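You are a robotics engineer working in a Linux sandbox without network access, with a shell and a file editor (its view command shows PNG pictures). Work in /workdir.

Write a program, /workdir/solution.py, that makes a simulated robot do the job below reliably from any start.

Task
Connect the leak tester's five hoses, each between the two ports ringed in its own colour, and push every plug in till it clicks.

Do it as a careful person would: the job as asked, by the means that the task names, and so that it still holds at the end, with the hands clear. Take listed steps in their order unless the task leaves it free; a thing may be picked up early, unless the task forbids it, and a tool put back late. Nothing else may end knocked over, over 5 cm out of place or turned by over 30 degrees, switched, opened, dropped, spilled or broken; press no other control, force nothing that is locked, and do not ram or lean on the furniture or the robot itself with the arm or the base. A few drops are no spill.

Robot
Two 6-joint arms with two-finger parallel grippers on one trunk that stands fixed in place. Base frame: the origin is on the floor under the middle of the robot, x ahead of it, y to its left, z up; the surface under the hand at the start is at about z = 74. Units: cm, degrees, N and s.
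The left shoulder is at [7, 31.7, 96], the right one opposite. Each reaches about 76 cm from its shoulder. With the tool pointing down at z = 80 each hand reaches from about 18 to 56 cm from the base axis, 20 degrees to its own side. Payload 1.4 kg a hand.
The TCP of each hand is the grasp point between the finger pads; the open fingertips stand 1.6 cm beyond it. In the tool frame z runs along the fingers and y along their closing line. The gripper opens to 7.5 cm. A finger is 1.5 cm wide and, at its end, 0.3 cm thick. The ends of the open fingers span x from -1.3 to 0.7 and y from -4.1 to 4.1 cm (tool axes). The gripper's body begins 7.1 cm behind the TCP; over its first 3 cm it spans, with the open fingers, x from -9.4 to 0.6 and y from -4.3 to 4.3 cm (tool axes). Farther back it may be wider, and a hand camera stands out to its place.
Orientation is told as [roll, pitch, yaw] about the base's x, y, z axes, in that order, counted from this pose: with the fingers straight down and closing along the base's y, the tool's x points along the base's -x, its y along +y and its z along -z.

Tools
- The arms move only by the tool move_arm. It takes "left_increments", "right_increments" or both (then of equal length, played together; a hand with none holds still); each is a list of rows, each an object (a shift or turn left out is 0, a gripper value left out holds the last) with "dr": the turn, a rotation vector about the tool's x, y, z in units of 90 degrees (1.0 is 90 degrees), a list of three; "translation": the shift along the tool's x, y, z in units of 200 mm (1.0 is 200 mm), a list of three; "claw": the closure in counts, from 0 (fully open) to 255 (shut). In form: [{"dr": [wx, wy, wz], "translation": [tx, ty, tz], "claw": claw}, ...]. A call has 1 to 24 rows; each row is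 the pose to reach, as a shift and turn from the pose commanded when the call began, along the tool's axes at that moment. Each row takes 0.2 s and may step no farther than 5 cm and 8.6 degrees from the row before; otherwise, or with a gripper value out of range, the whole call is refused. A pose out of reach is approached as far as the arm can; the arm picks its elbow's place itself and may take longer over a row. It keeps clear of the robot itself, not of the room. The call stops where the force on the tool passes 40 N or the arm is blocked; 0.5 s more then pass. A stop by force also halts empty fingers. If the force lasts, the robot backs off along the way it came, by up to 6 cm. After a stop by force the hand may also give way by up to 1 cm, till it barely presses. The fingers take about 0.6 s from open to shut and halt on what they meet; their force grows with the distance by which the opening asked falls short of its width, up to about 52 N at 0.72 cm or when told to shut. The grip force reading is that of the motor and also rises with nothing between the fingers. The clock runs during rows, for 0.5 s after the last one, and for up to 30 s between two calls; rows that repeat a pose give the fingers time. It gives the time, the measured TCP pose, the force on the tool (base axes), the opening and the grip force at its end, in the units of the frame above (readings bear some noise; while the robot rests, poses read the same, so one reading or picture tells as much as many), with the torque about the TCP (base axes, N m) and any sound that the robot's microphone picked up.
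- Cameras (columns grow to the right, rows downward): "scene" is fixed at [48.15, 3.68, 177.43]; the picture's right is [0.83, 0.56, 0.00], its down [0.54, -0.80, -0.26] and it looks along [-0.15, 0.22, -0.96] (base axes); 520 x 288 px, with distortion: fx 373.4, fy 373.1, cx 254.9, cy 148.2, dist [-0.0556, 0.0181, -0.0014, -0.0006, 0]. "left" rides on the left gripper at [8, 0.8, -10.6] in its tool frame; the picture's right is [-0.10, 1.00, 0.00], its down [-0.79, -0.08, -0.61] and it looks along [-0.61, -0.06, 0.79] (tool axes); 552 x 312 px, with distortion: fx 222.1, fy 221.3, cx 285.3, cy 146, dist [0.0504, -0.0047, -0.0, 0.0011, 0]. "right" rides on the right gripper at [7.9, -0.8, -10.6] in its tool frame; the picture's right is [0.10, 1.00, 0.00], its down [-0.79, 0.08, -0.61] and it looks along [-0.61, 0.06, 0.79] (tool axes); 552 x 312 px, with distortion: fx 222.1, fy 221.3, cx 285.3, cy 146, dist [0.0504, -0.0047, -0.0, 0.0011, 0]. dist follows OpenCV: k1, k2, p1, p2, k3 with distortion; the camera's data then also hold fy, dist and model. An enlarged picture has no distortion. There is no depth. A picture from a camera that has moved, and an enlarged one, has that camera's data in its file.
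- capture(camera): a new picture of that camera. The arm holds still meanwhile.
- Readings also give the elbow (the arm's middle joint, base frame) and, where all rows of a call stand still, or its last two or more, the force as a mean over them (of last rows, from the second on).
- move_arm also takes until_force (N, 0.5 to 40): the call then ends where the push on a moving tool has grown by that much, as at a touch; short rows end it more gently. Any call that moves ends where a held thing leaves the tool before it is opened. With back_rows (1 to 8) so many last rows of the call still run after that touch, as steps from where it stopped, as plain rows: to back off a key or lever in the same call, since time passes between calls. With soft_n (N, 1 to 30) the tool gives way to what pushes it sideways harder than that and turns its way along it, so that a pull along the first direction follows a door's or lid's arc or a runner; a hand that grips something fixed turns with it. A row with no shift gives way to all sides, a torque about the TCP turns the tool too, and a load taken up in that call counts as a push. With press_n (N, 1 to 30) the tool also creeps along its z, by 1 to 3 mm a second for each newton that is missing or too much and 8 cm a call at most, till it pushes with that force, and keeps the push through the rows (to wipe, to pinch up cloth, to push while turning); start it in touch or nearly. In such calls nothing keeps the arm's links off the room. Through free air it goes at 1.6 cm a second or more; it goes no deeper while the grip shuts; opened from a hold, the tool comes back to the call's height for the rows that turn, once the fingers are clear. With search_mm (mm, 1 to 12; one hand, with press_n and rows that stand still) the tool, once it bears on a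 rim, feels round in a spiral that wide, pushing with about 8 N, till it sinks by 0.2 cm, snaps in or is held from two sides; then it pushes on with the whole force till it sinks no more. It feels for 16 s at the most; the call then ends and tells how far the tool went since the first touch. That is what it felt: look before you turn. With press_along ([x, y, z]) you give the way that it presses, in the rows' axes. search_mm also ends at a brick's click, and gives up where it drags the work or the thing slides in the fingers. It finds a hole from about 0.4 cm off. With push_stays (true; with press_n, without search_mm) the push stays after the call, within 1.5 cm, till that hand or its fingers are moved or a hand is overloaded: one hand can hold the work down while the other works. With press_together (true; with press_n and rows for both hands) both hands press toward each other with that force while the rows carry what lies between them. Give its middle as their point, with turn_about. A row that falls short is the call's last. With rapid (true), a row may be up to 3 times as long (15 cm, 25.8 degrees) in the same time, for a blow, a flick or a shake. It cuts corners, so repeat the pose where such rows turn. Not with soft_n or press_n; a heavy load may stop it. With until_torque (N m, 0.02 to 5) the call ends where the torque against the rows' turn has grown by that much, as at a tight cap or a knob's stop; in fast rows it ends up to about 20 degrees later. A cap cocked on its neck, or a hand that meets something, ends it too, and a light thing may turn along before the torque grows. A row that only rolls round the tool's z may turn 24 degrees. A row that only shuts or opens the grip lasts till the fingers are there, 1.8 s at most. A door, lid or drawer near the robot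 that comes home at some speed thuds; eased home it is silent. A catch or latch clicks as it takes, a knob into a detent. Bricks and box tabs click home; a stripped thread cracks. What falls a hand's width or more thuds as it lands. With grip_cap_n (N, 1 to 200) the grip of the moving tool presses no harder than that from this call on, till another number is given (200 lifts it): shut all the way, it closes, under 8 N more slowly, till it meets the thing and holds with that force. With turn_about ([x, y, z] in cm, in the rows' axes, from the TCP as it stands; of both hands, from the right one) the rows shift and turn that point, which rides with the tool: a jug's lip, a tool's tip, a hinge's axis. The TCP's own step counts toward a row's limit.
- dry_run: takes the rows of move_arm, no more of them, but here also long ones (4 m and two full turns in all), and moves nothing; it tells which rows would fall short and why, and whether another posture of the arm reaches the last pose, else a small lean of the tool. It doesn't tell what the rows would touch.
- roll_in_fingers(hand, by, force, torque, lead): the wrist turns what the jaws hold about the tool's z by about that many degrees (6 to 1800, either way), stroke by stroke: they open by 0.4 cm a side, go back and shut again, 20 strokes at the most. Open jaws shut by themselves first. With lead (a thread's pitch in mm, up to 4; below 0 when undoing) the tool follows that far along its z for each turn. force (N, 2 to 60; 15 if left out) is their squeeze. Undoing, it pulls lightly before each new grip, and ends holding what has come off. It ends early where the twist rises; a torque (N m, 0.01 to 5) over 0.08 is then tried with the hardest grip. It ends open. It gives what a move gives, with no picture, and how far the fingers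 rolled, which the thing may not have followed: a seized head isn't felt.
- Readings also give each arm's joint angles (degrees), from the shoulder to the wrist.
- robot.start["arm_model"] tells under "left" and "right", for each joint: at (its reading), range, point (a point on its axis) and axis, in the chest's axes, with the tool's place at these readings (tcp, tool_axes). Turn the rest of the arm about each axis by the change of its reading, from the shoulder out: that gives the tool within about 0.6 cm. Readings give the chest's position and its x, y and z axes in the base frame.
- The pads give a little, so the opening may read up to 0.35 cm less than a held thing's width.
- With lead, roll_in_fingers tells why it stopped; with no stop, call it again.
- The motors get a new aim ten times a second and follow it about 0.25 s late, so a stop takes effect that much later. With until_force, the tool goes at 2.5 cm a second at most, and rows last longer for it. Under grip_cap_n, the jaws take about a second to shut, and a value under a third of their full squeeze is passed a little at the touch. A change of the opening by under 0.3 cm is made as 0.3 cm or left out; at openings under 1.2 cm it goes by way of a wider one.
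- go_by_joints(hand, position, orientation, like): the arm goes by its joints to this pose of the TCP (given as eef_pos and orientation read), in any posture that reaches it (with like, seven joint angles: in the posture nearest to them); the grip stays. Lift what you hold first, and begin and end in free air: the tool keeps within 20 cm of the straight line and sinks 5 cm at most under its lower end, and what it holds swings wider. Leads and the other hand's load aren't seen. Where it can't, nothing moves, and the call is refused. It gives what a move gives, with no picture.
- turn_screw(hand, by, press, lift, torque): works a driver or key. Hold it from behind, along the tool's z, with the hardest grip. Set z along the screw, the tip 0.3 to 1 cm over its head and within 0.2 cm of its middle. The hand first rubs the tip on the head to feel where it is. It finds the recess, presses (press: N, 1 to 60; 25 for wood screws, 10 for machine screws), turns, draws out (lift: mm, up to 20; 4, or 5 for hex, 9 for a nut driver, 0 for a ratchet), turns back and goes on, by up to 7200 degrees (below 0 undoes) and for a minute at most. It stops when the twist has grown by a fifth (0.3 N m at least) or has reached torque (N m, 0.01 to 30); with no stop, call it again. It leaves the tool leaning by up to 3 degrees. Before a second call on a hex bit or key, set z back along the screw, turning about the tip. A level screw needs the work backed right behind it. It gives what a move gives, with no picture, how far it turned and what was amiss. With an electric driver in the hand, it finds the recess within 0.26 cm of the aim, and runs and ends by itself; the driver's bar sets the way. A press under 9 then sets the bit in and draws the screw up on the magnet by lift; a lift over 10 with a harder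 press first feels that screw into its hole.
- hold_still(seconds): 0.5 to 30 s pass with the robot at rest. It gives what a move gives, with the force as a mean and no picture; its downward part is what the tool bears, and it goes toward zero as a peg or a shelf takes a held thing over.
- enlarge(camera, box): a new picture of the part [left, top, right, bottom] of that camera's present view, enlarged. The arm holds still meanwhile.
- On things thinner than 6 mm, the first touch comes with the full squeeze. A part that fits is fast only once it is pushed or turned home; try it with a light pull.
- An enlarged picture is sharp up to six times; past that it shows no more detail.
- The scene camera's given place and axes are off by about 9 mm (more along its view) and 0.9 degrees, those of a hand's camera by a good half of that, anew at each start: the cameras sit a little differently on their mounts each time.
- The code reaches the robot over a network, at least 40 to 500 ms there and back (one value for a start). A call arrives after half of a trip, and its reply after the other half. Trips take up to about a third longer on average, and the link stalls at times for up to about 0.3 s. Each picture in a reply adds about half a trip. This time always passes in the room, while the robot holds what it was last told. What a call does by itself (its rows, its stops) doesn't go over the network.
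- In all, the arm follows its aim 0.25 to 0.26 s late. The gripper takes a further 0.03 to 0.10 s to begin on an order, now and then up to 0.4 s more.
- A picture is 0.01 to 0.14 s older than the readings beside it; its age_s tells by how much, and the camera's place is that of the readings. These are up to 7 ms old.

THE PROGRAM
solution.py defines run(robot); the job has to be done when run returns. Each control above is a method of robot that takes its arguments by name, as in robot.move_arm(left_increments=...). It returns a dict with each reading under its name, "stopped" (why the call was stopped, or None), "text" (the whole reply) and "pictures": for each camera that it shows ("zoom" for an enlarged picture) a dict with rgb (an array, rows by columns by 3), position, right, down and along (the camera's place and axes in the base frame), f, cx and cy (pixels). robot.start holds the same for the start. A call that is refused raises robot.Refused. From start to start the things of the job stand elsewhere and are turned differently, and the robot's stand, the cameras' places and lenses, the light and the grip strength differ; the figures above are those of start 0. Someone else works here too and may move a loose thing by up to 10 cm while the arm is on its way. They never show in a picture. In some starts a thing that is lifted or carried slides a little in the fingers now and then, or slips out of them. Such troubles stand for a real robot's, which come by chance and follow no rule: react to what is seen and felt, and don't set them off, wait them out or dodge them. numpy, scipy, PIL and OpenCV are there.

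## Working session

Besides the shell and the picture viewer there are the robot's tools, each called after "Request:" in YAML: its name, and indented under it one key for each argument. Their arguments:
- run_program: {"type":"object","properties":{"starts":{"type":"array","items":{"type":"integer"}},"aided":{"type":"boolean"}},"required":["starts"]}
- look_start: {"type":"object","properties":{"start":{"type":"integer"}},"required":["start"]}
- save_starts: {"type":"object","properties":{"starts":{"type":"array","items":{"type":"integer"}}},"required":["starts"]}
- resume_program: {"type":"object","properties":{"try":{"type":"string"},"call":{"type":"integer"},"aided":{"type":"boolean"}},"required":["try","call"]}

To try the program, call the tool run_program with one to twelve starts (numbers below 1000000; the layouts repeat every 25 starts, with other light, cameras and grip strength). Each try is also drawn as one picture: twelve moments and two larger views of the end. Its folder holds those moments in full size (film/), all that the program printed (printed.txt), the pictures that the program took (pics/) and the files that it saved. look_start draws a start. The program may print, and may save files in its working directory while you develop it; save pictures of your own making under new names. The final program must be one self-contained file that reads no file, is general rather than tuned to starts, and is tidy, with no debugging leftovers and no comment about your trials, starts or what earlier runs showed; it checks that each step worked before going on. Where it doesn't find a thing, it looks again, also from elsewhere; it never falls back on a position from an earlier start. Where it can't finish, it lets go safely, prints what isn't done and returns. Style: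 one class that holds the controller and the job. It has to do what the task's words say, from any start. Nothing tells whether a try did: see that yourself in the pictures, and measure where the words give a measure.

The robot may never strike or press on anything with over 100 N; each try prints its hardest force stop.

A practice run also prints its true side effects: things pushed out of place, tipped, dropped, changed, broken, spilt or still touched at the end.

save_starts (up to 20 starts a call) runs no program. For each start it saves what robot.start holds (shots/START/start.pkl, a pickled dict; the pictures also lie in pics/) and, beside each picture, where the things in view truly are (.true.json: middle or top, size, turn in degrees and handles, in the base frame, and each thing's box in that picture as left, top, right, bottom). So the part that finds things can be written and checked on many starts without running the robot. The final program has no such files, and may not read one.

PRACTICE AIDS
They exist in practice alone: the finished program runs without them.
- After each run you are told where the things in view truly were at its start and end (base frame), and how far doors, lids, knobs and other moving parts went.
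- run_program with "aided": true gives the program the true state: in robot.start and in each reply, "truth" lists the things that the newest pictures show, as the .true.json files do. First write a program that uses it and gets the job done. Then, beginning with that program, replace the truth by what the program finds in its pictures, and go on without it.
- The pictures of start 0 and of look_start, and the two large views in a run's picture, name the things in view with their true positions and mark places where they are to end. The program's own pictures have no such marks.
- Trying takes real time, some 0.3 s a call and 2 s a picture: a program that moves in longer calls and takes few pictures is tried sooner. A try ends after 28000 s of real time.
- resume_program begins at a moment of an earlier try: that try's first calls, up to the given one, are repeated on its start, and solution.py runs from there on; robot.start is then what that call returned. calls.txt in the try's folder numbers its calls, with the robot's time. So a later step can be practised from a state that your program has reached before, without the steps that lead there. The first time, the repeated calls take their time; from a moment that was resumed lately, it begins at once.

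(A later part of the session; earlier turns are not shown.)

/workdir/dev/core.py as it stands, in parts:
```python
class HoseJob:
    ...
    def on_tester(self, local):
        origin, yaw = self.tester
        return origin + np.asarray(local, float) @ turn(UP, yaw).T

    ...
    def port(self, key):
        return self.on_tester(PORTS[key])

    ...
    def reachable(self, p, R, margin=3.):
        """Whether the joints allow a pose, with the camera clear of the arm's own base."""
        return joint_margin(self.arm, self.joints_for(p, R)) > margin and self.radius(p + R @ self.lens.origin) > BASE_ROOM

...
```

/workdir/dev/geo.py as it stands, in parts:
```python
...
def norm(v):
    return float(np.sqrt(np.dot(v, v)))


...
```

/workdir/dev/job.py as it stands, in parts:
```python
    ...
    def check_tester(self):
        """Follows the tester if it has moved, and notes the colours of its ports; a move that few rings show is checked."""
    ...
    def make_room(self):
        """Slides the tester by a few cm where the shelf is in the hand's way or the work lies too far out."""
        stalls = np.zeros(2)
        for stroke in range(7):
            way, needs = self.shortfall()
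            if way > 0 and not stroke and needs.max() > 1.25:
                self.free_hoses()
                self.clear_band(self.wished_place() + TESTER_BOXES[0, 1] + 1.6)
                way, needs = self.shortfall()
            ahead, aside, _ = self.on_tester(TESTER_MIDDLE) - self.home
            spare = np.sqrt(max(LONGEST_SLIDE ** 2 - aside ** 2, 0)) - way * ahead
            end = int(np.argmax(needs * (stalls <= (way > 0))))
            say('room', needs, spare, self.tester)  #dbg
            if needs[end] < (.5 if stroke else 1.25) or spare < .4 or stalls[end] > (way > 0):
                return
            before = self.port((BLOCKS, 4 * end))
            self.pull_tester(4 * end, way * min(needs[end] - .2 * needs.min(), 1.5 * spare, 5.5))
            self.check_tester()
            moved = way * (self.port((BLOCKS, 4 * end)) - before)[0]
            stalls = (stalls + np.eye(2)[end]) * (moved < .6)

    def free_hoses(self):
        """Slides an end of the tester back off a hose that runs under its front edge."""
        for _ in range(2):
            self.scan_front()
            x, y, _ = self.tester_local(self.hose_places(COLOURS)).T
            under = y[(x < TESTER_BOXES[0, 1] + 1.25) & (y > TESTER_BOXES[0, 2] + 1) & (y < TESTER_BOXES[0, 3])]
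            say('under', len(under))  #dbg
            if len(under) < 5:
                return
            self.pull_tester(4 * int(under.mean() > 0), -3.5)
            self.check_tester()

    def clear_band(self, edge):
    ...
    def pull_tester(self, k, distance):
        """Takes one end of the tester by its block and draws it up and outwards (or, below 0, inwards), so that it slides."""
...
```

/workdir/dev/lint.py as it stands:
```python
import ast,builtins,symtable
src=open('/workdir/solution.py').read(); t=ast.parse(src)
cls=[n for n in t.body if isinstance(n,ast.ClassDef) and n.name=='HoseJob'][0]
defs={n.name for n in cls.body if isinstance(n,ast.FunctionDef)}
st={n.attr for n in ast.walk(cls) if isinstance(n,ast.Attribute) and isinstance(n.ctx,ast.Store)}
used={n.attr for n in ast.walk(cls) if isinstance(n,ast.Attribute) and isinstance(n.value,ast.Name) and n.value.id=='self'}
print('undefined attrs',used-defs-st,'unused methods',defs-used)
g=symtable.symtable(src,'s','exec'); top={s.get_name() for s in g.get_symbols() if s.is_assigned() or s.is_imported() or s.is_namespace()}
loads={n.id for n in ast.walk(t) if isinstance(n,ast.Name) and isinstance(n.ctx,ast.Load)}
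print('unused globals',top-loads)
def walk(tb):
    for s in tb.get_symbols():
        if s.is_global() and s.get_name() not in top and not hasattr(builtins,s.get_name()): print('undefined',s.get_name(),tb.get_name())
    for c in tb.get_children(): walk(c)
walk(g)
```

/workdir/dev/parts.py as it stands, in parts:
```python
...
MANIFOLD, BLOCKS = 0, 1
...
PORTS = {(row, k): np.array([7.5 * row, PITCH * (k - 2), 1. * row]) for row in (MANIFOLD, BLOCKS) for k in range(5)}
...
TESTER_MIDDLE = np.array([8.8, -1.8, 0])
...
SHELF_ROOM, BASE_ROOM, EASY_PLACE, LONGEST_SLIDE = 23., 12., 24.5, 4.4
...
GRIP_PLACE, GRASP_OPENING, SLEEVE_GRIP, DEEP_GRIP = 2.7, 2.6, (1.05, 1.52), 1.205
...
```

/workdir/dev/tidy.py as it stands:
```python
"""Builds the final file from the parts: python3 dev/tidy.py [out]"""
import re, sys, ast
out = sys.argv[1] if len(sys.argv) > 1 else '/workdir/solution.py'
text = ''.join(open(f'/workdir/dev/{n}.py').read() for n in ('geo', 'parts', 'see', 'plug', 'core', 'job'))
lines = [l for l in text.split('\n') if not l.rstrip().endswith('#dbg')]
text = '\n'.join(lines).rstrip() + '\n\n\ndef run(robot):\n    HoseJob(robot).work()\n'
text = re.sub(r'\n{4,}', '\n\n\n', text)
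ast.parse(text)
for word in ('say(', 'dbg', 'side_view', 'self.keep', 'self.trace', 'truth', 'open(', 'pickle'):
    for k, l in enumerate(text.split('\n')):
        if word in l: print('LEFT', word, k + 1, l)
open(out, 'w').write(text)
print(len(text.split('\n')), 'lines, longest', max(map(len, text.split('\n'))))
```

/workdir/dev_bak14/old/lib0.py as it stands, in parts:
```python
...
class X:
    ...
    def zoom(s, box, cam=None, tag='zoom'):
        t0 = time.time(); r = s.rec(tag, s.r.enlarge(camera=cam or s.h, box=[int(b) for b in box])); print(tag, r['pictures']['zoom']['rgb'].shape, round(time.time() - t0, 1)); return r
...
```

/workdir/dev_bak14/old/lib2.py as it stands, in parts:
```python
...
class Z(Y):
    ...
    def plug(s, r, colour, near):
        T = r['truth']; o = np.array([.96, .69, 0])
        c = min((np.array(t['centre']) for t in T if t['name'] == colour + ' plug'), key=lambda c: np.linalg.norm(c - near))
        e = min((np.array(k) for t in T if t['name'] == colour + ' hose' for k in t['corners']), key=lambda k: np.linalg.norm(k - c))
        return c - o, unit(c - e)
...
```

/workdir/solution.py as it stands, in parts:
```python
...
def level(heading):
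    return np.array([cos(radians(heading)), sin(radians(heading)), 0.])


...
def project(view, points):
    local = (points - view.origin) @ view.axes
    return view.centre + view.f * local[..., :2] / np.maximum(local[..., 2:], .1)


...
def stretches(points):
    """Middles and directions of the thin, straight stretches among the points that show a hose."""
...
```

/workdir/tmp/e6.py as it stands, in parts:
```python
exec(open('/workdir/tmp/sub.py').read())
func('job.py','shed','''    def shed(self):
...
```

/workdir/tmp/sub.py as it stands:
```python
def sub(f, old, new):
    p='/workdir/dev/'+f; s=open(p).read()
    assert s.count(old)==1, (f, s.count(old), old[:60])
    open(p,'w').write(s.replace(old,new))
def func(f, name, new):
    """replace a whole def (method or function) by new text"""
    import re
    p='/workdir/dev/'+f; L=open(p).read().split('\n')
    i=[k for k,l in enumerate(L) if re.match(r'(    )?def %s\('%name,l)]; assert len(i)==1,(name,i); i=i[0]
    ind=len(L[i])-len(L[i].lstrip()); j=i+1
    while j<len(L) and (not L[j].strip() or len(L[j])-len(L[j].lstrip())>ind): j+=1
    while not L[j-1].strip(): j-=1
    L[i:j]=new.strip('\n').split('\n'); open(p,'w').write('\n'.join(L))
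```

View /workdir/tmp/a.png

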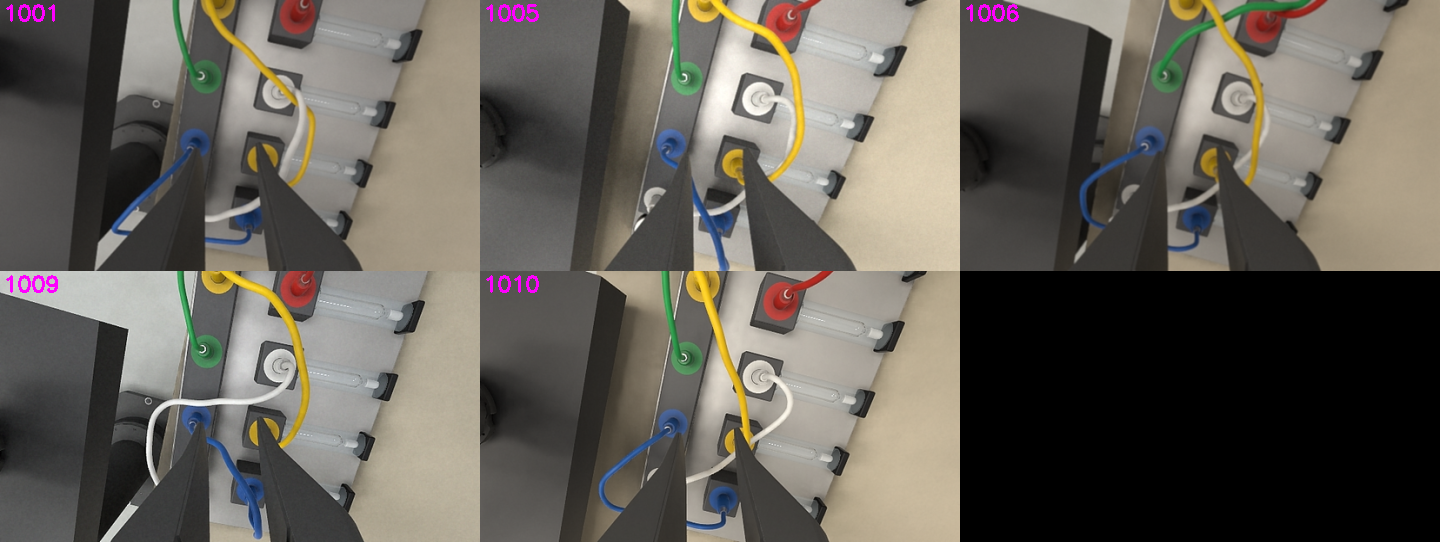

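```bash
cd /workdir; cat > tmp/e1.py <<'E'
exec(open('/workdir/tmp/sub.py').read())
sub('job.py','''            if needs[end] < (.5 if stroke else 1.25) or spare < .4 or stalls[end] > (way > 0):
                return
''','''            if needs[end] < (.5 if stroke else 1.25) or spare < .4 or stalls[end] > (way > 0):
                break
''')
sub('job.py','''            stalls = (stalls + np.eye(2)[end]) * (moved < .6)
''','''            stalls = (stalls + np.eye(2)[end]) * (moved < .6)
        self.limit_slide()

    def limit_slide(self):
        """Draws the tester back a little if it has slid farther than was meant."""
        for _ in range(3):
            shift = self.on_tester(TESTER_MIDDLE) - self.home
            if norm(shift) < LONGEST_SLIDE + .3 or abs(shift[0]) < 1:
                return
            way = np.sign(shift[0])
            say('limit', shift)  #dbg
            self.pull_tester(max((0, 4), key=lambda k: way * self.port((BLOCKS, k))[0]), -way * min(2 * (norm(shift) - LONGEST_SLIDE), 3))
            self.check_tester()
''')
E
python3 tmp/e1.py; python3 dev/tidy.py; awk 'length>138 {print FILENAME": "length": "$0}' dev/geo.py dev/parts.py dev/see.py dev/plug.py dev/core.py dev/job.py | grep -v '#dbg'
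```

```text
2025 lines, longest 162
dev/parts.py: 149:     + [(s, radius, a, 1) for s, radius, wide, count in ((.125, NIPPLE_RADIUS, 55, 6), (1.22, .655, 70, 11), (3.9, .65, 65, 11), (4.625, .338, 45, 5))
dev/core.py: 139:         spans = [max(norm(b[0] - a[0]) / step, norm(to_vector(a[1].T @ b[1])) / min(7.5, 2 + 2 * step), np.abs(q - before).max() / 8, 1e-6)
dev/core.py: 141:         for drop, back, lean in sorted(product((0, 3, 6, 10), (0, 3, 6, 10, 15), (0, 10, 20, 30)), key=lambda c: c[0] * 3 + c[1] + c[2] / 4):
dev/core.py: 141:             pose = self.viewpoint(self.on_tester([3.75, 0, 0]), [(heading, tilt + more, roll, d) for more in (0, 10, -10) for d in (25, 21)])
dev/core.py: 139:                     sightings.append((self.q, view.shot, [PORTS[key] for key, _ in pairs], project(view, np.array([p for _, p in pairs]))))
dev/job.py: 154:                 inside[colour] = [place for place, _ in stretches(points[(points[:, 0] < edge) & (np.abs(self.tester_local(points)[:, 1] + 1.8) < 22.3)])]
dev/job.py: 154:             nearest = [min(((self.radius(place), colour, list(place)) for place, _ in stretches(points)), default=[0]) for colour, points in self.clutter]
dev/job.py: 140:             found += [(self.effort(colour, *plug), colour, *plug[1:]) for colour in colours if view for plug in self.plugs_in(view, colour)]
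dev/job.py: 143:             options += [SimpleNamespace(cost=cost + 5 * less, R=turn(UP, skew) @ R, sense=sense, opening=GRASP_OPENING - less + abs(skew) / 40)
dev/job.py: 151:         slants = [(abs(roll) / 5 + abs(tilt) / 10, sense, tilt, roll) for sense, tilt, roll in product((1, -1), range(-30, 31, 15), range(-50, 51, 5))]
dev/job.py: 153:         place = min(places, key=lambda place: self.crowding(self.colour, place + np.outer((-3, 0, 2), level(way))) + 50 * (not self.reachable(place, R)))
dev/job.py: 151:         turned = min((attitude(self.outward(behind) + 180 + swung, 0) for swung in range(-105, 106, 15)), key=lambda axes: norm(to_vector(axes.T @ R)))
dev/job.py: 162:         hoses = [(self.radius(place) + 4 * self.tries_at(place), colour, list(place)) for colour in colours for place, _ in stretches(self.hose_places([colour]))]
dev/job.py: 139:             holes = {key: shows_hole(view, sures, colour, self.port(key)) for (_, colour), key in self.ports.items() if key in self.seated}
```

```bash
cd /workdir; cp solution.py tmp/before.py; cat > tmp/e1.py <<'E'
exec(open('/workdir/tmp/sub.py').read())
sub('parts.py','''    + [(s, radius, a, 1) for s, radius, wide, count in ((.125,''','''    + [(s, radius, a, 1)
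       for s, radius, wide, count in ((.125,''')
sub('core.py','''min(7.5, 2 + 2 * step), np.abs(q - before)''','''min(7.5, 2 + 2 * step),
                     np.abs(q - before)''')
sub('core.py','''(0, 10, 20, 30)), key=lambda c''','''(0, 10, 20, 30)),
                                       key=lambda c''')
sub('core.py','''self.on_tester([3.75, 0, 0]), [(heading, tilt + more''','''self.on_tester([3.75, 0, 0]),
                                  [(heading, tilt + more''')
sub('core.py','''[PORTS[key] for key, _ in pairs], project(view''','''[PORTS[key] for key, _ in pairs],
                                      project(view''')
sub('job.py','''inside[colour] = [place for place, _ in stretches(points[(''','''inside[colour] = [place for place, _ in
                                  stretches(points[(''')
sub('job.py','''default=[0]) for colour, points in self.clutter]''','''default=[0])
                       for colour, points in self.clutter]''')
sub('job.py','''colour, *plug[1:]) for colour in colours if view''','''colour, *plug[1:])
                      for colour in colours if view''')
sub('job.py','''sense=sense, opening=GRASP_OPENING - less + abs(skew) / 40)''','''sense=sense,
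                                        opening=GRASP_OPENING - less + abs(skew) / 40)''')
sub('job.py','''sense, tilt, roll) for sense, tilt, roll in product((1, -1), range(-30, 31, 15)''','''sense, tilt, roll)
                  for sense, tilt, roll in product((1, -1), range(-30, 31, 15)''')
sub('job.py','''level(way))) + 50 * (not self.reachable(place, R)))''','''level(way)))
                    + 50 * (not self.reachable(place, R)))''')
sub('job.py','''range(-105, 106, 15)), key=lambda axes''','''range(-105, 106, 15)),
                     key=lambda axes''')
sub('job.py','''colour, list(place)) for colour in colours for place''','''colour, list(place))
                 for colour in colours for place''')
sub('job.py','''self.port(key)) for (_, colour), key in self.ports.items() if key in self.seated}''','''self.port(key))
                     for (_, colour), key in self.ports.items() if key in self.seated}''')
E
python3 tmp/e1.py; python3 dev/tidy.py; python3 dev/lint.py; python3 -c "
import ast
print(ast.dump(ast.parse(open('solution.py').read()))==ast.dump(ast.parse(open('tmp/before.py').read())))"; diff tmp/solution_v1.py tmp/before.py; cp -r dev dev_bak15; cp solution.py tmp/solution_v2.py
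```

```text
2039 lines, longest 138
undefined attrs set() unused methods {'__init__', 'work'}
unused globals {'run'}
True
1122c1122
<                 return
---
>                 break
1127a1128,1138
>         self.limit_slide()
> 
>     def limit_slide(self):
>         """Draws the tester back a little if it has slid farther than was meant."""
>         for _ in range(3):
>             shift = self.on_tester(TESTER_MIDDLE) - self.home
>             if norm(shift) < LONGEST_SLIDE + .3 or abs(shift[0]) < 1:
>                 return
>             way = np.sign(shift[0])
>             self.pull_tester(max((0, 4), key=lambda k: way * self.port((BLOCKS, k))[0]), -way * min(2 * (norm(shift) - LONGEST_SLIDE), 3))
>             self.check_tester()
```

Request:
run_program:
  starts: [1012,1013,1014,1015,1016,1017,1018,1019,1020,1021,1022,1024]

```text
start 1012: the program ran to its end; ended at 914 s after 472 calls; force stops 0; side effects: none; picture: runs/044_start1012/film.png
truly, at the start (base frame, cm): blue hose middle [50.0, 53.8, 74.4]; blue plug middle [50.0, 70.1, 74.7], turned 0.0 degrees; blue plug middle [50.0, 37.5, 74.7], turned 180.0 degrees; red hose middle [53.4, 52.6, 74.4]; red plug middle [53.4, 68.9, 74.7], turned 0.0 degrees; red plug middle [53.4, 36.3, 74.7], turned 180.0 degrees; white hose middle [62.1, 49.2, 74.4]; white plug middle [59.8, 65.4, 74.7], turned 9.0 degrees; white plug middle [64.5, 33.1, 74.7], turned -176.0 degrees; green hose middle [50.4, 14.5, 74.6]; green plug middle [49.7, 30.8, 74.7], turned 1.0 degrees; green plug middle [51.0, -1.8, 74.7], turned -175.0 degrees; yellow hose middle [48.5, 3.4, 74.4]; yellow plug middle [57.3, 17.0, 74.7], turned 141.0 degrees; yellow plug middle [42.2, -11.6, 74.7], turned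 -18.0 degrees; worn segment middle [29.8, -12.2, 75.4], turned -55.0 degrees
truly, at the end (base frame, cm): blue hose middle [27.9, 26.5, 88.8]; blue plug middle [25.4, 30.5, 79.7], turned -138.0 degrees; blue plug middle [32.4, 23.1, 80.7], turned 167.0 degrees; red hose middle [29.7, 48.4, 89.0]; red plug middle [26.5, 51.5, 79.7], turned -113.0 degrees; red plug middle [33.6, 44.1, 80.8], turned -169.0 degrees; white hose middle [26.3, 31.0, 85.5]; white plug middle [25.0, 23.5, 79.7], turned 136.0 degrees; white plug middle [33.3, 37.1, 80.7], turned -173.0 degrees; green hose middle [32.0, 43.8, 87.3]; green plug middle [25.8, 37.5, 79.7], turned 157.0 degrees; green plug middle [34.0, 51.1, 80.7], turned -167.0 degrees; yellow hose middle [26.4, 37.1, 85.7]; yellow plug middle [32.9, 30.1, 80.9], turned -10.0 degrees; yellow plug middle [26.1, 44.5, 80.0], turned 64.0 degrees; hand nut middle [35.8, -24.2, 90.9], turned -90.0 degrees
All ten plugs have clicked home.

start 1013: the program ran to its end; ended at 892 s after 510 calls; force stops 0; side effects: none; picture: runs/044_start1013/film.png
truly, at the start (base frame, cm): blue hose middle [50.5, 40.6, 74.4]; blue plug middle [50.8, 56.8, 74.7], turned -1.0 degrees; blue plug middle [50.2, 24.2, 74.7], turned 178.0 degrees; red hose middle [63.3, 47.8, 74.4]; red plug middle [57.8, 63.2, 74.7], turned 20.0 degrees; red plug middle [68.8, 32.5, 74.7], turned -161.0 degrees; white hose middle [68.7, 43.6, 74.4]; white plug middle [63.8, 59.2, 74.7], turned 18.0 degrees; white plug middle [73.6, 28.1, 74.7], turned -167.0 degrees; green hose middle [50.5, 0.8, 74.4]; green plug middle [54.6, 16.6, 74.7], turned -14.0 degrees; green plug middle [46.3, -15.0, 74.7], turned 161.0 degrees; yellow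 hose middle [64.9, 12.8, 74.4]; yellow plug middle [64.3, 29.1, 74.7], turned 2.0 degrees; yellow plug middle [65.5, -3.5, 74.7], turned -178.0 degrees; hand nut middle [40.8, -29.2, 90.9], turned -90.0 degrees
truly, at the end (base frame, cm): blue hose middle [25.8, 26.0, 85.0]; blue plug middle [25.5, 31.5, 79.7], turned -134.0 degrees; red hose middle [28.0, 49.0, 88.9]; red plug middle [32.9, 45.5, 80.7], turned -10.0 degrees; red plug middle [25.4, 52.5, 79.8], turned 51.0 degrees; white hose middle [31.0, 30.9, 87.9]; white plug middle [33.0, 38.5, 80.7], turned -11.0 degrees; white plug middle [25.6, 24.5, 79.7], turned -42.0 degrees; green hose middle [31.2, 45.4, 87.7]; green plug middle [32.9, 52.5, 80.7], turned 13.0 degrees; green plug middle [25.5, 38.5, 79.7], turned -42.0 degrees; yellow hose middle [26.9, 37.4, 87.3]; yellow plug middle [33.0, 31.5, 80.8], turned -12.0 degrees; yellow plug middle [25.4, 45.4, 79.8], turned 52.0 degrees; hand nut middle [40.8, -29.2, 90.9], turned -90.0 degrees; end collar middle [40.8, -29.2, 88.9], turned -90.0 degrees
All ten plugs have clicked home.

start 1014: the program ran to its end; ended at 978 s after 553 calls; force stops 0; side effects: none; picture: runs/044_start1014/film.png
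truly, at the start (base frame, cm): blue hose middle [58.5, 49.7, 74.4]; blue plug middle [57.9, 65.9, 74.7], turned 3.0 degrees; blue plug middle [59.1, 33.4, 74.7], turned -178.0 degrees; red hose middle [65.4, 39.8, 74.4]; red plug middle [62.4, 55.8, 74.7], turned 11.0 degrees; red plug middle [68.4, 23.8, 74.7], turned -170.0 degrees; white hose middle [71.2, 48.1, 74.4]; white plug middle [68.3, 64.1, 74.7], turned 11.0 degrees; white plug middle [74.1, 32.0, 74.7], turned -174.0 degrees; green hose middle [57.3, 9.5, 74.4]; green plug middle [56.4, 25.8, 74.7], turned 4.0 degrees; green plug middle [58.3, -6.8, 74.7], turned 179.0 degrees; yellow hose middle [60.0, 2.5, 74.4]; yellow plug middle [58.9, 18.7, 74.7], turned 4.0 degrees; yellow plug middle [60.9, -13.8, 74.7], turned -177.0 degrees; hand nut middle [45.8, -29.2, 90.9], turned -90.0 degrees
truly, at the end (base frame, cm): blue hose middle [28.6, 24.3, 84.5]; blue plug middle [28.2, 30.1, 79.7], turned -114.0 degrees; blue plug middle [35.7, 23.0, 80.7], turned -168.0 degrees; red hose middle [34.5, 48.3, 88.1]; red plug middle [28.4, 51.0, 79.7], turned -111.0 degrees; red plug middle [35.8, 44.0, 80.7], turned 168.0 degrees; white hose middle [31.5, 29.9, 88.4]; white plug middle [28.2, 23.1, 79.7], turned 135.0 degrees; white plug middle [35.8, 37.0, 80.7], turned -171.0 degrees; green hose middle [33.7, 44.1, 86.7]; green plug middle [35.9, 51.1, 80.7], turned 12.0 degrees; green plug middle [28.3, 37.0, 79.7], turned -68.0 degrees; yellow hose middle [31.9, 37.4, 88.4]; yellow plug middle [35.7, 30.0, 80.7], turned -34.0 degrees; yellow plug middle [28.3, 44.0, 79.7], turned 64.0 degrees; leak tester middle [37.3, 35.2, 76.8], turned -90.0 degrees
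All ten plugs have clicked home.

start 1015: the program ran to its end; ended at 1004 s after 539 calls; force stops 0; side effects: none; picture: runs/044_start1015/film.png
truly, at the start (base frame, cm): blue hose middle [60.1, 41.1, 74.4]; blue plug middle [55.3, 56.7, 74.7], turned -153.0 degrees; blue plug middle [64.9, 25.5, 74.7], turned 17.0 degrees; red hose middle [56.5, 50.1, 74.4]; red plug middle [56.3, 66.4, 74.7], turned 1.0 degrees; red plug middle [56.6, 33.8, 74.7], turned 180.0 degrees; white hose middle [68.0, 45.8, 74.4]; white plug middle [65.3, 61.9, 74.7], turned 10.0 degrees; white plug middle [70.6, 29.7, 74.7], turned -175.0 degrees; green hose middle [60.3, 9.6, 74.4]; green plug middle [54.4, 24.8, 74.7], turned 26.0 degrees; green plug middle [66.5, -5.5, 74.7], turned -165.0 degrees; yellow hose middle [55.4, 0.6, 74.4]; yellow plug middle [60.1, 16.3, 74.7], turned 165.0 degrees; yellow plug middle [51.4, -15.2, 74.7], turned -14.0 degrees; hand nut middle [40.8, -29.2, 90.9], turned -90.0 degrees
truly, at the end (base frame, cm): blue hose middle [29.7, 25.1, 87.6]; blue plug middle [26.1, 27.7, 79.7], turned -133.0 degrees; blue plug middle [33.9, 21.0, 80.7], turned -165.0 degrees; red hose middle [30.3, 46.0, 88.7]; red plug middle [24.9, 48.6, 79.7], turned -111.0 degrees; red plug middle [32.8, 42.0, 80.7], turned 171.0 degrees; white hose middle [29.0, 27.7, 88.2]; white plug middle [33.1, 35.0, 80.7], turned 170.0 degrees; green hose middle [26.4, 42.5, 85.5]; green plug middle [32.4, 49.0, 80.7], turned -10.0 degrees; green plug middle [25.7, 34.6, 79.7], turned -42.0 degrees; yellow hose middle [31.5, 35.4, 87.5]; yellow plug middle [33.5, 28.0, 80.7], turned -7.0 degrees; yellow plug middle [25.4, 41.6, 79.7], turned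 45.0 degrees; hand nut middle [40.8, -29.2, 90.9], turned -90.0 degrees; end collar middle [40.8, -29.2, 88.9], turned -90.0 degrees
All ten plugs have clicked home.

start 1016: the program ran to its end; ended at 875 s after 566 calls; force stops 0; side effects: none; picture: runs/044_start1016/film.png
truly, at the start (base frame, cm): blue hose middle [47.6, 51.2, 74.4]; blue plug middle [48.0, 67.5, 74.7], turned -1.0 degrees; blue plug middle [47.1, 34.9, 74.7], turned 178.0 degrees; red hose middle [62.0, 44.8, 74.4]; red plug middle [61.4, 61.1, 74.7], turned 2.0 degrees; red plug middle [62.4, 28.5, 74.7], turned -179.0 degrees; white hose middle [58.2, 55.8, 74.4]; white plug middle [57.2, 72.1, 74.7], turned 4.0 degrees; white plug middle [59.1, 39.5, 74.7], turned 179.0 degrees; green hose middle [47.4, 11.7, 74.4]; green plug middle [48.1, 28.0, 74.7], turned -2.0 degrees; green plug middle [46.7, -4.6, 74.7], turned 173.0 degrees; yellow hose middle [54.5, 18.5, 74.4]; yellow plug middle [52.0, 34.7, 74.7], turned 9.0 degrees; yellow plug middle [57.0, 2.4, 74.7], turned -172.0 degrees; worn segment middle [29.8, -12.2, 75.4], turned -55.0 degrees
truly, at the end (base frame, cm): blue hose middle [24.7, 23.3, 84.5]; blue plug middle [24.1, 28.9, 79.7], turned -111.0 degrees; blue plug middle [32.0, 22.3, 80.7], turned 173.0 degrees; red hose middle [28.1, 46.9, 88.7]; red plug middle [23.0, 49.8, 79.7], turned -96.0 degrees; red plug middle [30.8, 43.2, 80.7], turned 152.0 degrees; white hose middle [29.3, 28.9, 88.0]; white plug middle [24.5, 21.9, 79.7], turned 129.0 degrees; white plug middle [31.2, 36.3, 80.7], turned 171.0 degrees; green hose middle [24.4, 43.6, 85.4]; green plug middle [30.5, 50.3, 80.7], turned 12.0 degrees; green plug middle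 [23.7, 35.8, 79.7], turned -62.0 degrees; yellow hose middle [28.4, 36.8, 86.2]; yellow plug middle [31.6, 29.2, 80.7], turned 17.0 degrees; yellow plug middle [23.3, 42.9, 79.7], turned 32.0 degrees; end collar middle [35.8, -24.2, 88.9], turned -90.0 degrees
All ten plugs have clicked home.

start 1017: the program ran to its end; ended at 972 s after 512 calls; force stops 0; side effects: none; picture: runs/044_start1017/film.png
truly, at the start (base frame, cm): blue hose middle [45.0, 58.8, 74.4]; blue plug middle [45.0, 75.1, 74.7], turned 0.0 degrees; blue plug middle [45.0, 42.5, 74.7], turned 180.0 degrees; red hose middle [58.2, 45.9, 75.1]; red plug middle [50.5, 60.2, 74.7], turned -155.0 degrees; red plug middle [67.5, 32.6, 74.8], turned 5.0 degrees; white hose middle [57.3, 49.5, 74.4]; white plug middle [61.1, 65.3, 74.7], turned -10.0 degrees; white plug middle [51.6, 34.3, 74.7], turned 156.0 degrees; green hose middle [56.3, 25.8, 74.4]; green plug middle [60.9, 41.5, 74.7], turned 164.0 degrees; green plug middle [52.3, 10.0, 74.7], turned -15.0 degrees; yellow hose middle [50.0, 17.9, 74.4]; yellow plug middle [49.8, 34.2, 74.7], turned 1.0 degrees; yellow plug middle [50.1, 1.6, 74.7], turned -180.0 degrees; hand nut middle [30.8, -19.2, 90.9], turned -90.0 degrees
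truly, at the end (base frame, cm): blue hose middle [23.0, 27.4, 85.2]; blue plug middle [22.2, 33.3, 79.7], turned -109.0 degrees; blue plug middle [30.0, 26.6, 80.7], turned 174.0 degrees; red hose middle [25.3, 52.4, 87.9]; red plug middle [29.0, 47.7, 80.8], turned -119.0 degrees; red plug middle [21.3, 54.3, 79.7], turned 160.0 degrees; white hose middle [27.6, 33.0, 87.8]; white plug middle [22.6, 26.3, 79.7], turned 162.0 degrees; white plug middle [29.4, 40.6, 80.7], turned 170.0 degrees; green hose middle [27.2, 47.3, 87.7]; green plug middle [28.7, 54.6, 80.7], turned 64.0 degrees; green plug middle [21.9, 40.4, 79.7], turned -108.0 degrees; yellow hose middle [24.7, 40.0, 83.9]; yellow plug middle [29.7, 33.7, 80.7], turned 20.0 degrees; yellow plug middle [21.6, 47.3, 79.7], turned 25.0 degrees; leak tester middle [31.0, 38.9, 76.8], turned -87.0 degrees
All ten plugs have clicked home.

start 1018: the program ran to its end; ended at 876 s after 549 calls; force stops 0; side effects: none; picture: runs/044_start1018/film.png
truly, at the start (base frame, cm): blue hose middle [60.0, -6.2, 74.4]; blue plug middle [60.0, 10.1, 74.7], turned 0.0 degrees; blue plug middle [60.0, -22.5, 74.7], turned 180.0 degrees; red hose middle [63.4, -7.4, 74.4]; red plug middle [63.4, 8.9, 74.7], turned 0.0 degrees; red plug middle [63.4, -23.7, 74.7], turned 180.0 degrees; white hose middle [68.9, -11.6, 74.4]; white plug middle [68.4, -27.9, 74.7], turned 174.0 degrees; green hose middle [56.4, -45.9, 74.4]; green plug middle [61.2, -30.3, 74.7], turned -17.0 degrees; green plug middle [51.6, -61.5, 74.7], turned 159.0 degrees; yellow hose middle [71.2, -39.2, 74.4]; yellow plug middle [74.8, -23.3, 74.7], turned -13.0 degrees; yellow plug middle [67.6, -55.1, 74.7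], turned 167.0 degrees; leak tester middle [43.7, -28.6, 76.8], turned -93.0 degrees; plunger middle [50.8, 37.3, 80.7], turned -50.0 degrees
truly, at the end (base frame, cm): blue hose middle [33.8, -37.3, 88.9]; blue plug middle [30.6, -33.5, 79.7], turned -136.0 degrees; blue plug middle [38.1, -40.6, 80.7], turned -168.0 degrees; red hose middle [35.6, -15.2, 88.7]; red plug middle [30.7, -12.6, 79.7], turned 132.0 degrees; red plug middle [38.1, -19.6, 80.7], turned -80.0 degrees; white hose middle [31.5, -33.0, 85.3]; white plug middle [30.6, -40.6, 79.7], turned 159.0 degrees; white plug middle [38.1, -26.6, 80.7], turned -170.0 degrees; green hose middle [35.7, -20.2, 87.0]; green plug middle [38.2, -12.5, 80.7], turned 9.0 degrees; green plug middle [30.6, -26.6, 79.7], turned -44.0 degrees; yellow hose middle [35.2, -26.2, 88.2]; yellow plug middle [38.1, -33.6, 80.7], turned -10.0 degrees; yellow plug middle [30.7, -19.6, 79.7], turned 21.0 degrees; plunger middle [50.8, 47.3, 80.7], turned -90.0 degrees
Setback: the green plug was missed
All ten plugs have clicked home.

start 1019: the program ran to its end; ended at 1248 s after 803 calls; force stops 0; side effects: none; picture: runs/044_start1019/film.png
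truly, at the start (base frame, cm): blue hose middle [56.9, 40.6, 74.5]; blue plug middle [54.4, 56.3, 74.7], turned 6.0 degrees; blue plug middle [54.7, 24.6, 74.7], turned 166.0 degrees; red hose middle [47.8, 49.9, 74.4]; red plug middle [47.9, 66.2, 74.7], turned 0.0 degrees; red plug middle [47.6, 33.6, 74.7], turned 179.0 degrees; white hose middle [58.4, 49.3, 74.5]; white plug middle [56.3, 64.9, 74.7], turned 176.0 degrees; white plug middle [66.7, 35.9, 74.7], turned 42.0 degrees; green hose middle [42.1, 15.2, 74.4]; green plug middle [42.8, 31.5, 74.7], turned -2.0 degrees; green plug middle [41.5, -1.1, 74.7], turned 174.0 degrees; yellow hose middle [60.7, 20.4, 74.4]; yellow plug middle [62.4, 36.6, 74.7], turned -6.0 degrees; yellow plug middle [59.0, 4.2, 74.7], turned 174.0 degrees; worn segment middle [24.8, -17.2, 75.4], turned -55.0 degrees
truly, at the end (base frame, cm): blue hose middle [23.9, 21.2, 85.7]; blue plug middle [30.5, 20.7, 80.7], turned -29.0 degrees; blue plug middle [22.8, 27.4, 79.7], turned 62.0 degrees; red hose middle [25.1, 41.6, 84.0]; red plug middle [22.2, 48.4, 79.7], turned 139.0 degrees; red plug middle [29.8, 41.7, 80.7], turned 166.0 degrees; white hose middle [27.5, 27.0, 86.6]; white plug middle [23.0, 20.4, 79.7], turned 156.0 degrees; white plug middle [30.1, 34.7, 80.7], turned 169.0 degrees; green hose middle [28.8, 41.6, 84.5]; green plug middle [29.7, 48.7, 80.7], turned -33.0 degrees; green plug middle [22.6, 34.4, 79.7], turned -22.0 degrees; yellow hose middle [27.8, 35.1, 87.9]; yellow plug middle [30.3, 27.6, 80.7], turned 16.0 degrees; yellow plug middle [22.4, 41.4, 79.7], turned 54.0 degrees; hand nut middle [30.8, -29.2, 90.9], turned -90.0 degrees
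Setback: the red plug did not click
Setback: the red plug is out of reach
Setback: the red plug is out of reach
All ten plugs have clicked home.

start 1020: the program ran to its end; ended at 1123 s after 669 calls; force stops 0; side effects: none; picture: runs/044_start1020/film.png
truly, at the start (base frame, cm): blue hose middle [55.0, -8.6, 74.4]; blue plug middle [55.4, 7.7, 74.7], turned -1.0 degrees; blue plug middle [54.6, -24.9, 74.7], turned 178.0 degrees; red hose middle [62.8, -6.6, 74.4]; red plug middle [63.6, 9.7, 74.7], turned -3.0 degrees; red plug middle [61.9, -22.8, 74.7], turned 177.0 degrees; white hose middle [75.8, -16.7, 74.4]; white plug middle [74.0, -0.5, 74.7], turned 7.0 degrees; white plug middle [77.7, -32.9, 74.7], turned -178.0 degrees; green hose middle [57.3, -51.9, 74.4]; green plug middle [58.7, -35.7, 74.7], turned -4.0 degrees; green plug middle [55.8, -68.1, 74.7], turned 171.0 degrees; yellow hose middle [62.5, -50.7, 74.4]; yellow plug middle [64.4, -34.5, 74.7], turned -7.0 degrees; yellow plug middle [60.5, -66.9, 74.7], turned 173.0 degrees; leak tester middle [39.7, -28.2, 76.8], turned -90.0 degrees
truly, at the end (base frame, cm): blue hose middle [27.7, -39.4, 85.3]; blue plug middle [26.9, -33.5, 79.7], turned -112.0 degrees; blue plug middle [34.6, -40.3, 80.7], turned 176.0 degrees; red hose middle [29.9, -17.7, 88.4]; red plug middle [26.4, -12.5, 79.7], turned -134.0 degrees; red plug middle [34.0, -19.3, 80.7], turned 147.0 degrees; white hose middle [30.7, -33.8, 86.3]; white plug middle [27.1, -40.6, 79.7], turned 116.0 degrees; white plug middle [34.3, -26.3, 80.7], turned -146.0 degrees; green hose middle [29.5, -19.1, 88.3]; green plug middle [33.8, -12.3, 80.7], turned -121.0 degrees; green plug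 middle [26.7, -26.5, 79.7], turned -41.0 degrees; yellow hose middle [27.6, -27.0, 85.3]; yellow plug middle [34.4, -33.3, 80.7], turned -8.0 degrees; yellow plug middle [26.6, -19.5, 79.7], turned 45.0 degrees; leak tester middle [35.8, -28.1, 76.8], turned -88.0 degrees
Setback: the arm stopped: stopped in row 6 (right hand): the held thing left the tool; the commanded pose is now the measured one
Setback: the arm stopped: stopped in row 12 (right hand): the held thing left the tool; the commanded pose is now the measured one
All ten plugs have clicked home.

start 1021: the program ran to its end; ended at 823 s after 521 calls; force stops 0; side effects: none; picture: runs/044_start1021/film.png
truly, at the start (base frame, cm): blue hose middle [50.4, 52.1, 74.4]; blue plug middle [41.7, 65.9, 74.7], turned -146.0 degrees; blue plug middle [59.7, 38.7, 74.7], turned 38.0 degrees; red hose middle [48.7, 52.7, 74.5]; red plug middle [48.9, 69.0, 74.7], turned -179.0 degrees; red plug middle [48.7, 36.4, 74.7], turned 0.0 degrees; white hose middle [52.1, 53.9, 74.6]; white plug middle [51.7, 70.2, 74.7], turned 1.0 degrees; white plug middle [51.8, 37.6, 74.7], turned -174.0 degrees; green hose middle [50.6, 12.5, 74.4]; green plug middle [46.1, 28.1, 74.7], turned -164.0 degrees; green plug middle [55.3, -3.2, 74.7], turned 16.0 degrees; yellow hose middle [54.8, 15.0, 74.5]; yellow plug middle [60.3, 30.4, 74.7], turned -20.0 degrees; yellow plug middle [48.2, 0.1, 74.7], turned 156.0 degrees; worn segment middle [24.8, -12.2, 75.4], turned -55.0 degrees
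truly, at the end (base frame, cm): blue hose middle [22.4, 25.7, 85.2]; blue plug middle [22.0, 31.0, 79.7], turned -114.0 degrees; blue plug middle [29.5, 24.0, 80.7], turned -168.0 degrees; red hose middle [27.7, 49.6, 88.3]; red plug middle [21.8, 52.0, 79.7], turned -114.0 degrees; red plug middle [29.4, 45.0, 80.7], turned -169.0 degrees; white hose middle [27.0, 30.9, 86.4]; white plug middle [22.0, 24.0, 79.7], turned 128.0 degrees; white plug middle [29.4, 38.1, 80.7], turned -163.0 degrees; green hose middle [27.1, 44.4, 86.8]; green plug middle [29.3, 52.1, 80.7], turned -12.0 degrees; green plug middle [21.9, 38.0, 79.7], turned -67.0 degrees; yellow hose middle [26.8, 37.8, 87.9]; yellow plug middle [21.8, 44.9, 79.7], turned -115.0 degrees; yellow plug middle [29.5, 31.0, 80.7], turned 169.0 degrees; hand nut middle [30.8, -24.2, 90.9], turned -90.0 degrees
Setback: the green plug was missed
All ten plugs have clicked home.

start 1022: the program ran to its end; ended at 962 s after 557 calls; force stops 0; side effects: none; picture: runs/044_start1022/film.png
truly, at the start (base frame, cm): blue hose middle [40.5, 54.7, 74.4]; blue plug middle [37.7, 70.8, 74.7], turned 10.0 degrees; blue plug middle [43.1, 38.7, 74.7], turned -171.0 degrees; red hose middle [50.6, 44.0, 74.4]; red plug middle [47.3, 60.0, 74.7], turned 12.0 degrees; red plug middle [53.9, 28.1, 74.7], turned -169.0 degrees; white hose middle [57.0, 51.8, 74.4]; white plug middle [56.1, 68.1, 74.7], turned 4.0 degrees; white plug middle [57.9, 35.5, 74.7], turned 179.0 degrees; green hose middle [40.9, 8.4, 74.4]; green plug middle [44.5, 24.3, 74.7], turned -12.0 degrees; green plug middle [37.3, -7.5, 74.7], turned 163.0 degrees; yellow hose middle [46.5, 19.7, 74.4]; yellow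 plug middle [49.8, 35.6, 74.7], turned -11.0 degrees; yellow plug middle [43.2, 3.7, 74.7], turned 168.0 degrees; leak tester middle [28.0, 32.0, 76.8], turned -91.0 degrees
truly, at the end (base frame, cm): blue hose middle [26.5, 24.6, 89.0]; blue plug middle [23.1, 27.5, 79.7], turned 156.0 degrees; blue plug middle [30.6, 20.5, 80.7], turned -83.0 degrees; red hose middle [28.6, 45.9, 88.5]; red plug middle [23.1, 48.5, 79.7], turned -115.0 degrees; red plug middle [30.6, 41.4, 80.7], turned -170.0 degrees; white hose middle [28.1, 27.1, 86.8]; white plug middle [23.1, 20.5, 79.7], turned 135.0 degrees; white plug middle [30.6, 34.5, 80.7], turned -171.0 degrees; green hose middle [24.1, 41.9, 85.5]; green plug middle [30.6, 48.5, 80.7], turned -81.0 degrees; green plug middle [23.1, 34.5, 79.7], turned 3.0 degrees; yellow hose middle [29.1, 34.6, 87.5]; yellow plug middle [30.6, 27.5, 80.7], turned 171.0 degrees; yellow plug middle [23.1, 41.5, 79.7], turned -137.0 degrees; end collar middle [30.8, -24.2, 88.9], turned -90.0 degrees
All ten plugs have clicked home.

start 1024: the program ran to its end; ended at 1139 s after 792 calls; force stops 0; side effects: none; picture: runs/044_start1024/film.png
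truly, at the start (base frame, cm): blue hose middle [42.2, 53.6, 74.5]; blue plug middle [41.6, 69.9, 74.7], turned 2.0 degrees; blue plug middle [43.2, 37.4, 74.7], turned -172.0 degrees; red hose middle [40.7, 57.7, 74.6]; red plug middle [34.3, 72.7, 74.7], turned 19.0 degrees; red plug middle [48.6, 43.5, 74.7], turned -145.0 degrees; white hose middle [55.0, 52.6, 74.4]; white plug middle [58.2, 68.6, 74.7], turned -10.0 degrees; white plug middle [51.9, 36.6, 74.7], turned -8.0 degrees; green hose middle [40.4, 10.4, 74.4]; green plug middle [44.0, 26.3, 74.7], turned -12.0 degrees; green plug middle [36.9, -5.5, 74.7], turned 163.0 degrees; yellow hose middle [57.6, 17.8, 74.4]; yellow plug middle [57.7, 34.1, 74.7], turned 0.0 degrees; yellow plug middle [57.4, 1.5, 74.7], turned 179.0 degrees; worn segment middle [24.8, -12.2, 75.4], turned -55.0 degrees
truly, at the end (base frame, cm): blue hose middle [26.2, 26.7, 88.9]; blue plug middle [21.5, 29.5, 79.7], turned -114.0 degrees; blue plug middle [29.3, 22.8, 80.7], turned -166.0 degrees; red hose middle [26.1, 48.4, 88.4]; red plug middle [20.4, 50.4, 79.7], turned 158.0 degrees; red plug middle [28.2, 43.8, 80.7], turned -97.0 degrees; white hose middle [23.6, 30.1, 85.7]; white plug middle [21.8, 22.5, 79.7], turned 85.0 degrees; white plug middle [28.6, 36.9, 80.7], turned 152.0 degrees; green hose middle [25.8, 43.0, 86.6]; green plug middle [27.9, 50.9, 80.7], turned -12.0 degrees; green plug middle [21.1, 36.4, 79.7], turned -9.0 degrees; yellow hose middle [25.6, 36.9, 87.7]; yellow plug middle [28.9, 29.9, 80.7], turned -25.0 degrees; yellow plug middle [20.8, 43.5, 79.7], turned -9.0 degrees; hand nut middle [30.8, -24.2, 90.9], turned -90.0 degrees
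Setback: the white plug was missed
All ten plugs have clicked home.
```

```bash
cd /workdir; tail -32 runs/044_start1012/calls.txt | tr '\n' ';'; echo; cat runs/044_start1012/printed.txt; python3 - <<'E'
import cv2,glob,numpy as np
ims=[]
for s,ks in ((1012,range(-9,0)),(1013,(-4,)),(1015,(-4,-3))):
  f=sorted(glob.glob(f'/workdir/runs/044_start{s}/pics/*zoom.png'),key=lambda f:int(f.split('/')[-1].split('_')[0]))
  for k in ks:
    im=cv2.imread(f[k]); im=cv2.resize(im,(480,271),interpolation=cv2.INTER_AREA); cv2.putText(im,str(s)+' '+f[k].split('/')[-1][:3],(3,20),0,.7,(255,0,255),2); ims.append(im)
cv2.imwrite('/workdir/tmp/a.png',np.vstack([np.hstack(ims[i:i+3]) for i in range(0,12,3)]))
E
cat dev/x10.py
```

```text
441 851.2 s move_arm;442 855.3 s move_arm;443 856.4 s move_arm;444 858.7 s move_arm;445 860.8 s move_arm;446 862.4 s move_arm;447 863.8 s move_arm;448 864.2 s enlarge;449 865.0 s dry_run;450 868.3 s move_arm;451 868.6 s enlarge;452 871.2 s move_arm;453 872.5 s move_arm;454 873.9 s move_arm;455 875.2 s move_arm;456 877.1 s move_arm;457 878.7 s move_arm;458 880.1 s move_arm;459 881.8 s move_arm;460 883.5 s move_arm;461 884.7 s move_arm;462 892.5 s move_arm;463 893.6 s go_by_joints;464 896.5 s move_arm;465 896.9 s enlarge;466 899.8 s move_arm;467 900.2 s enlarge;468 904.5 s move_arm;469 904.9 s enlarge;470 910.4 s move_arm;471 910.8 s enlarge;472 913.7 s move_arm;
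All ten plugs have clicked home.
def run(robot):
    global SIDE
    j = begin(robot, ('040_start136', 266))
    SIDE = True
    try:
        for _ in range(3):
            if j.attempt(j.step) is None: j.let_go()
    except Exception: say(traceback.format_exc())
```

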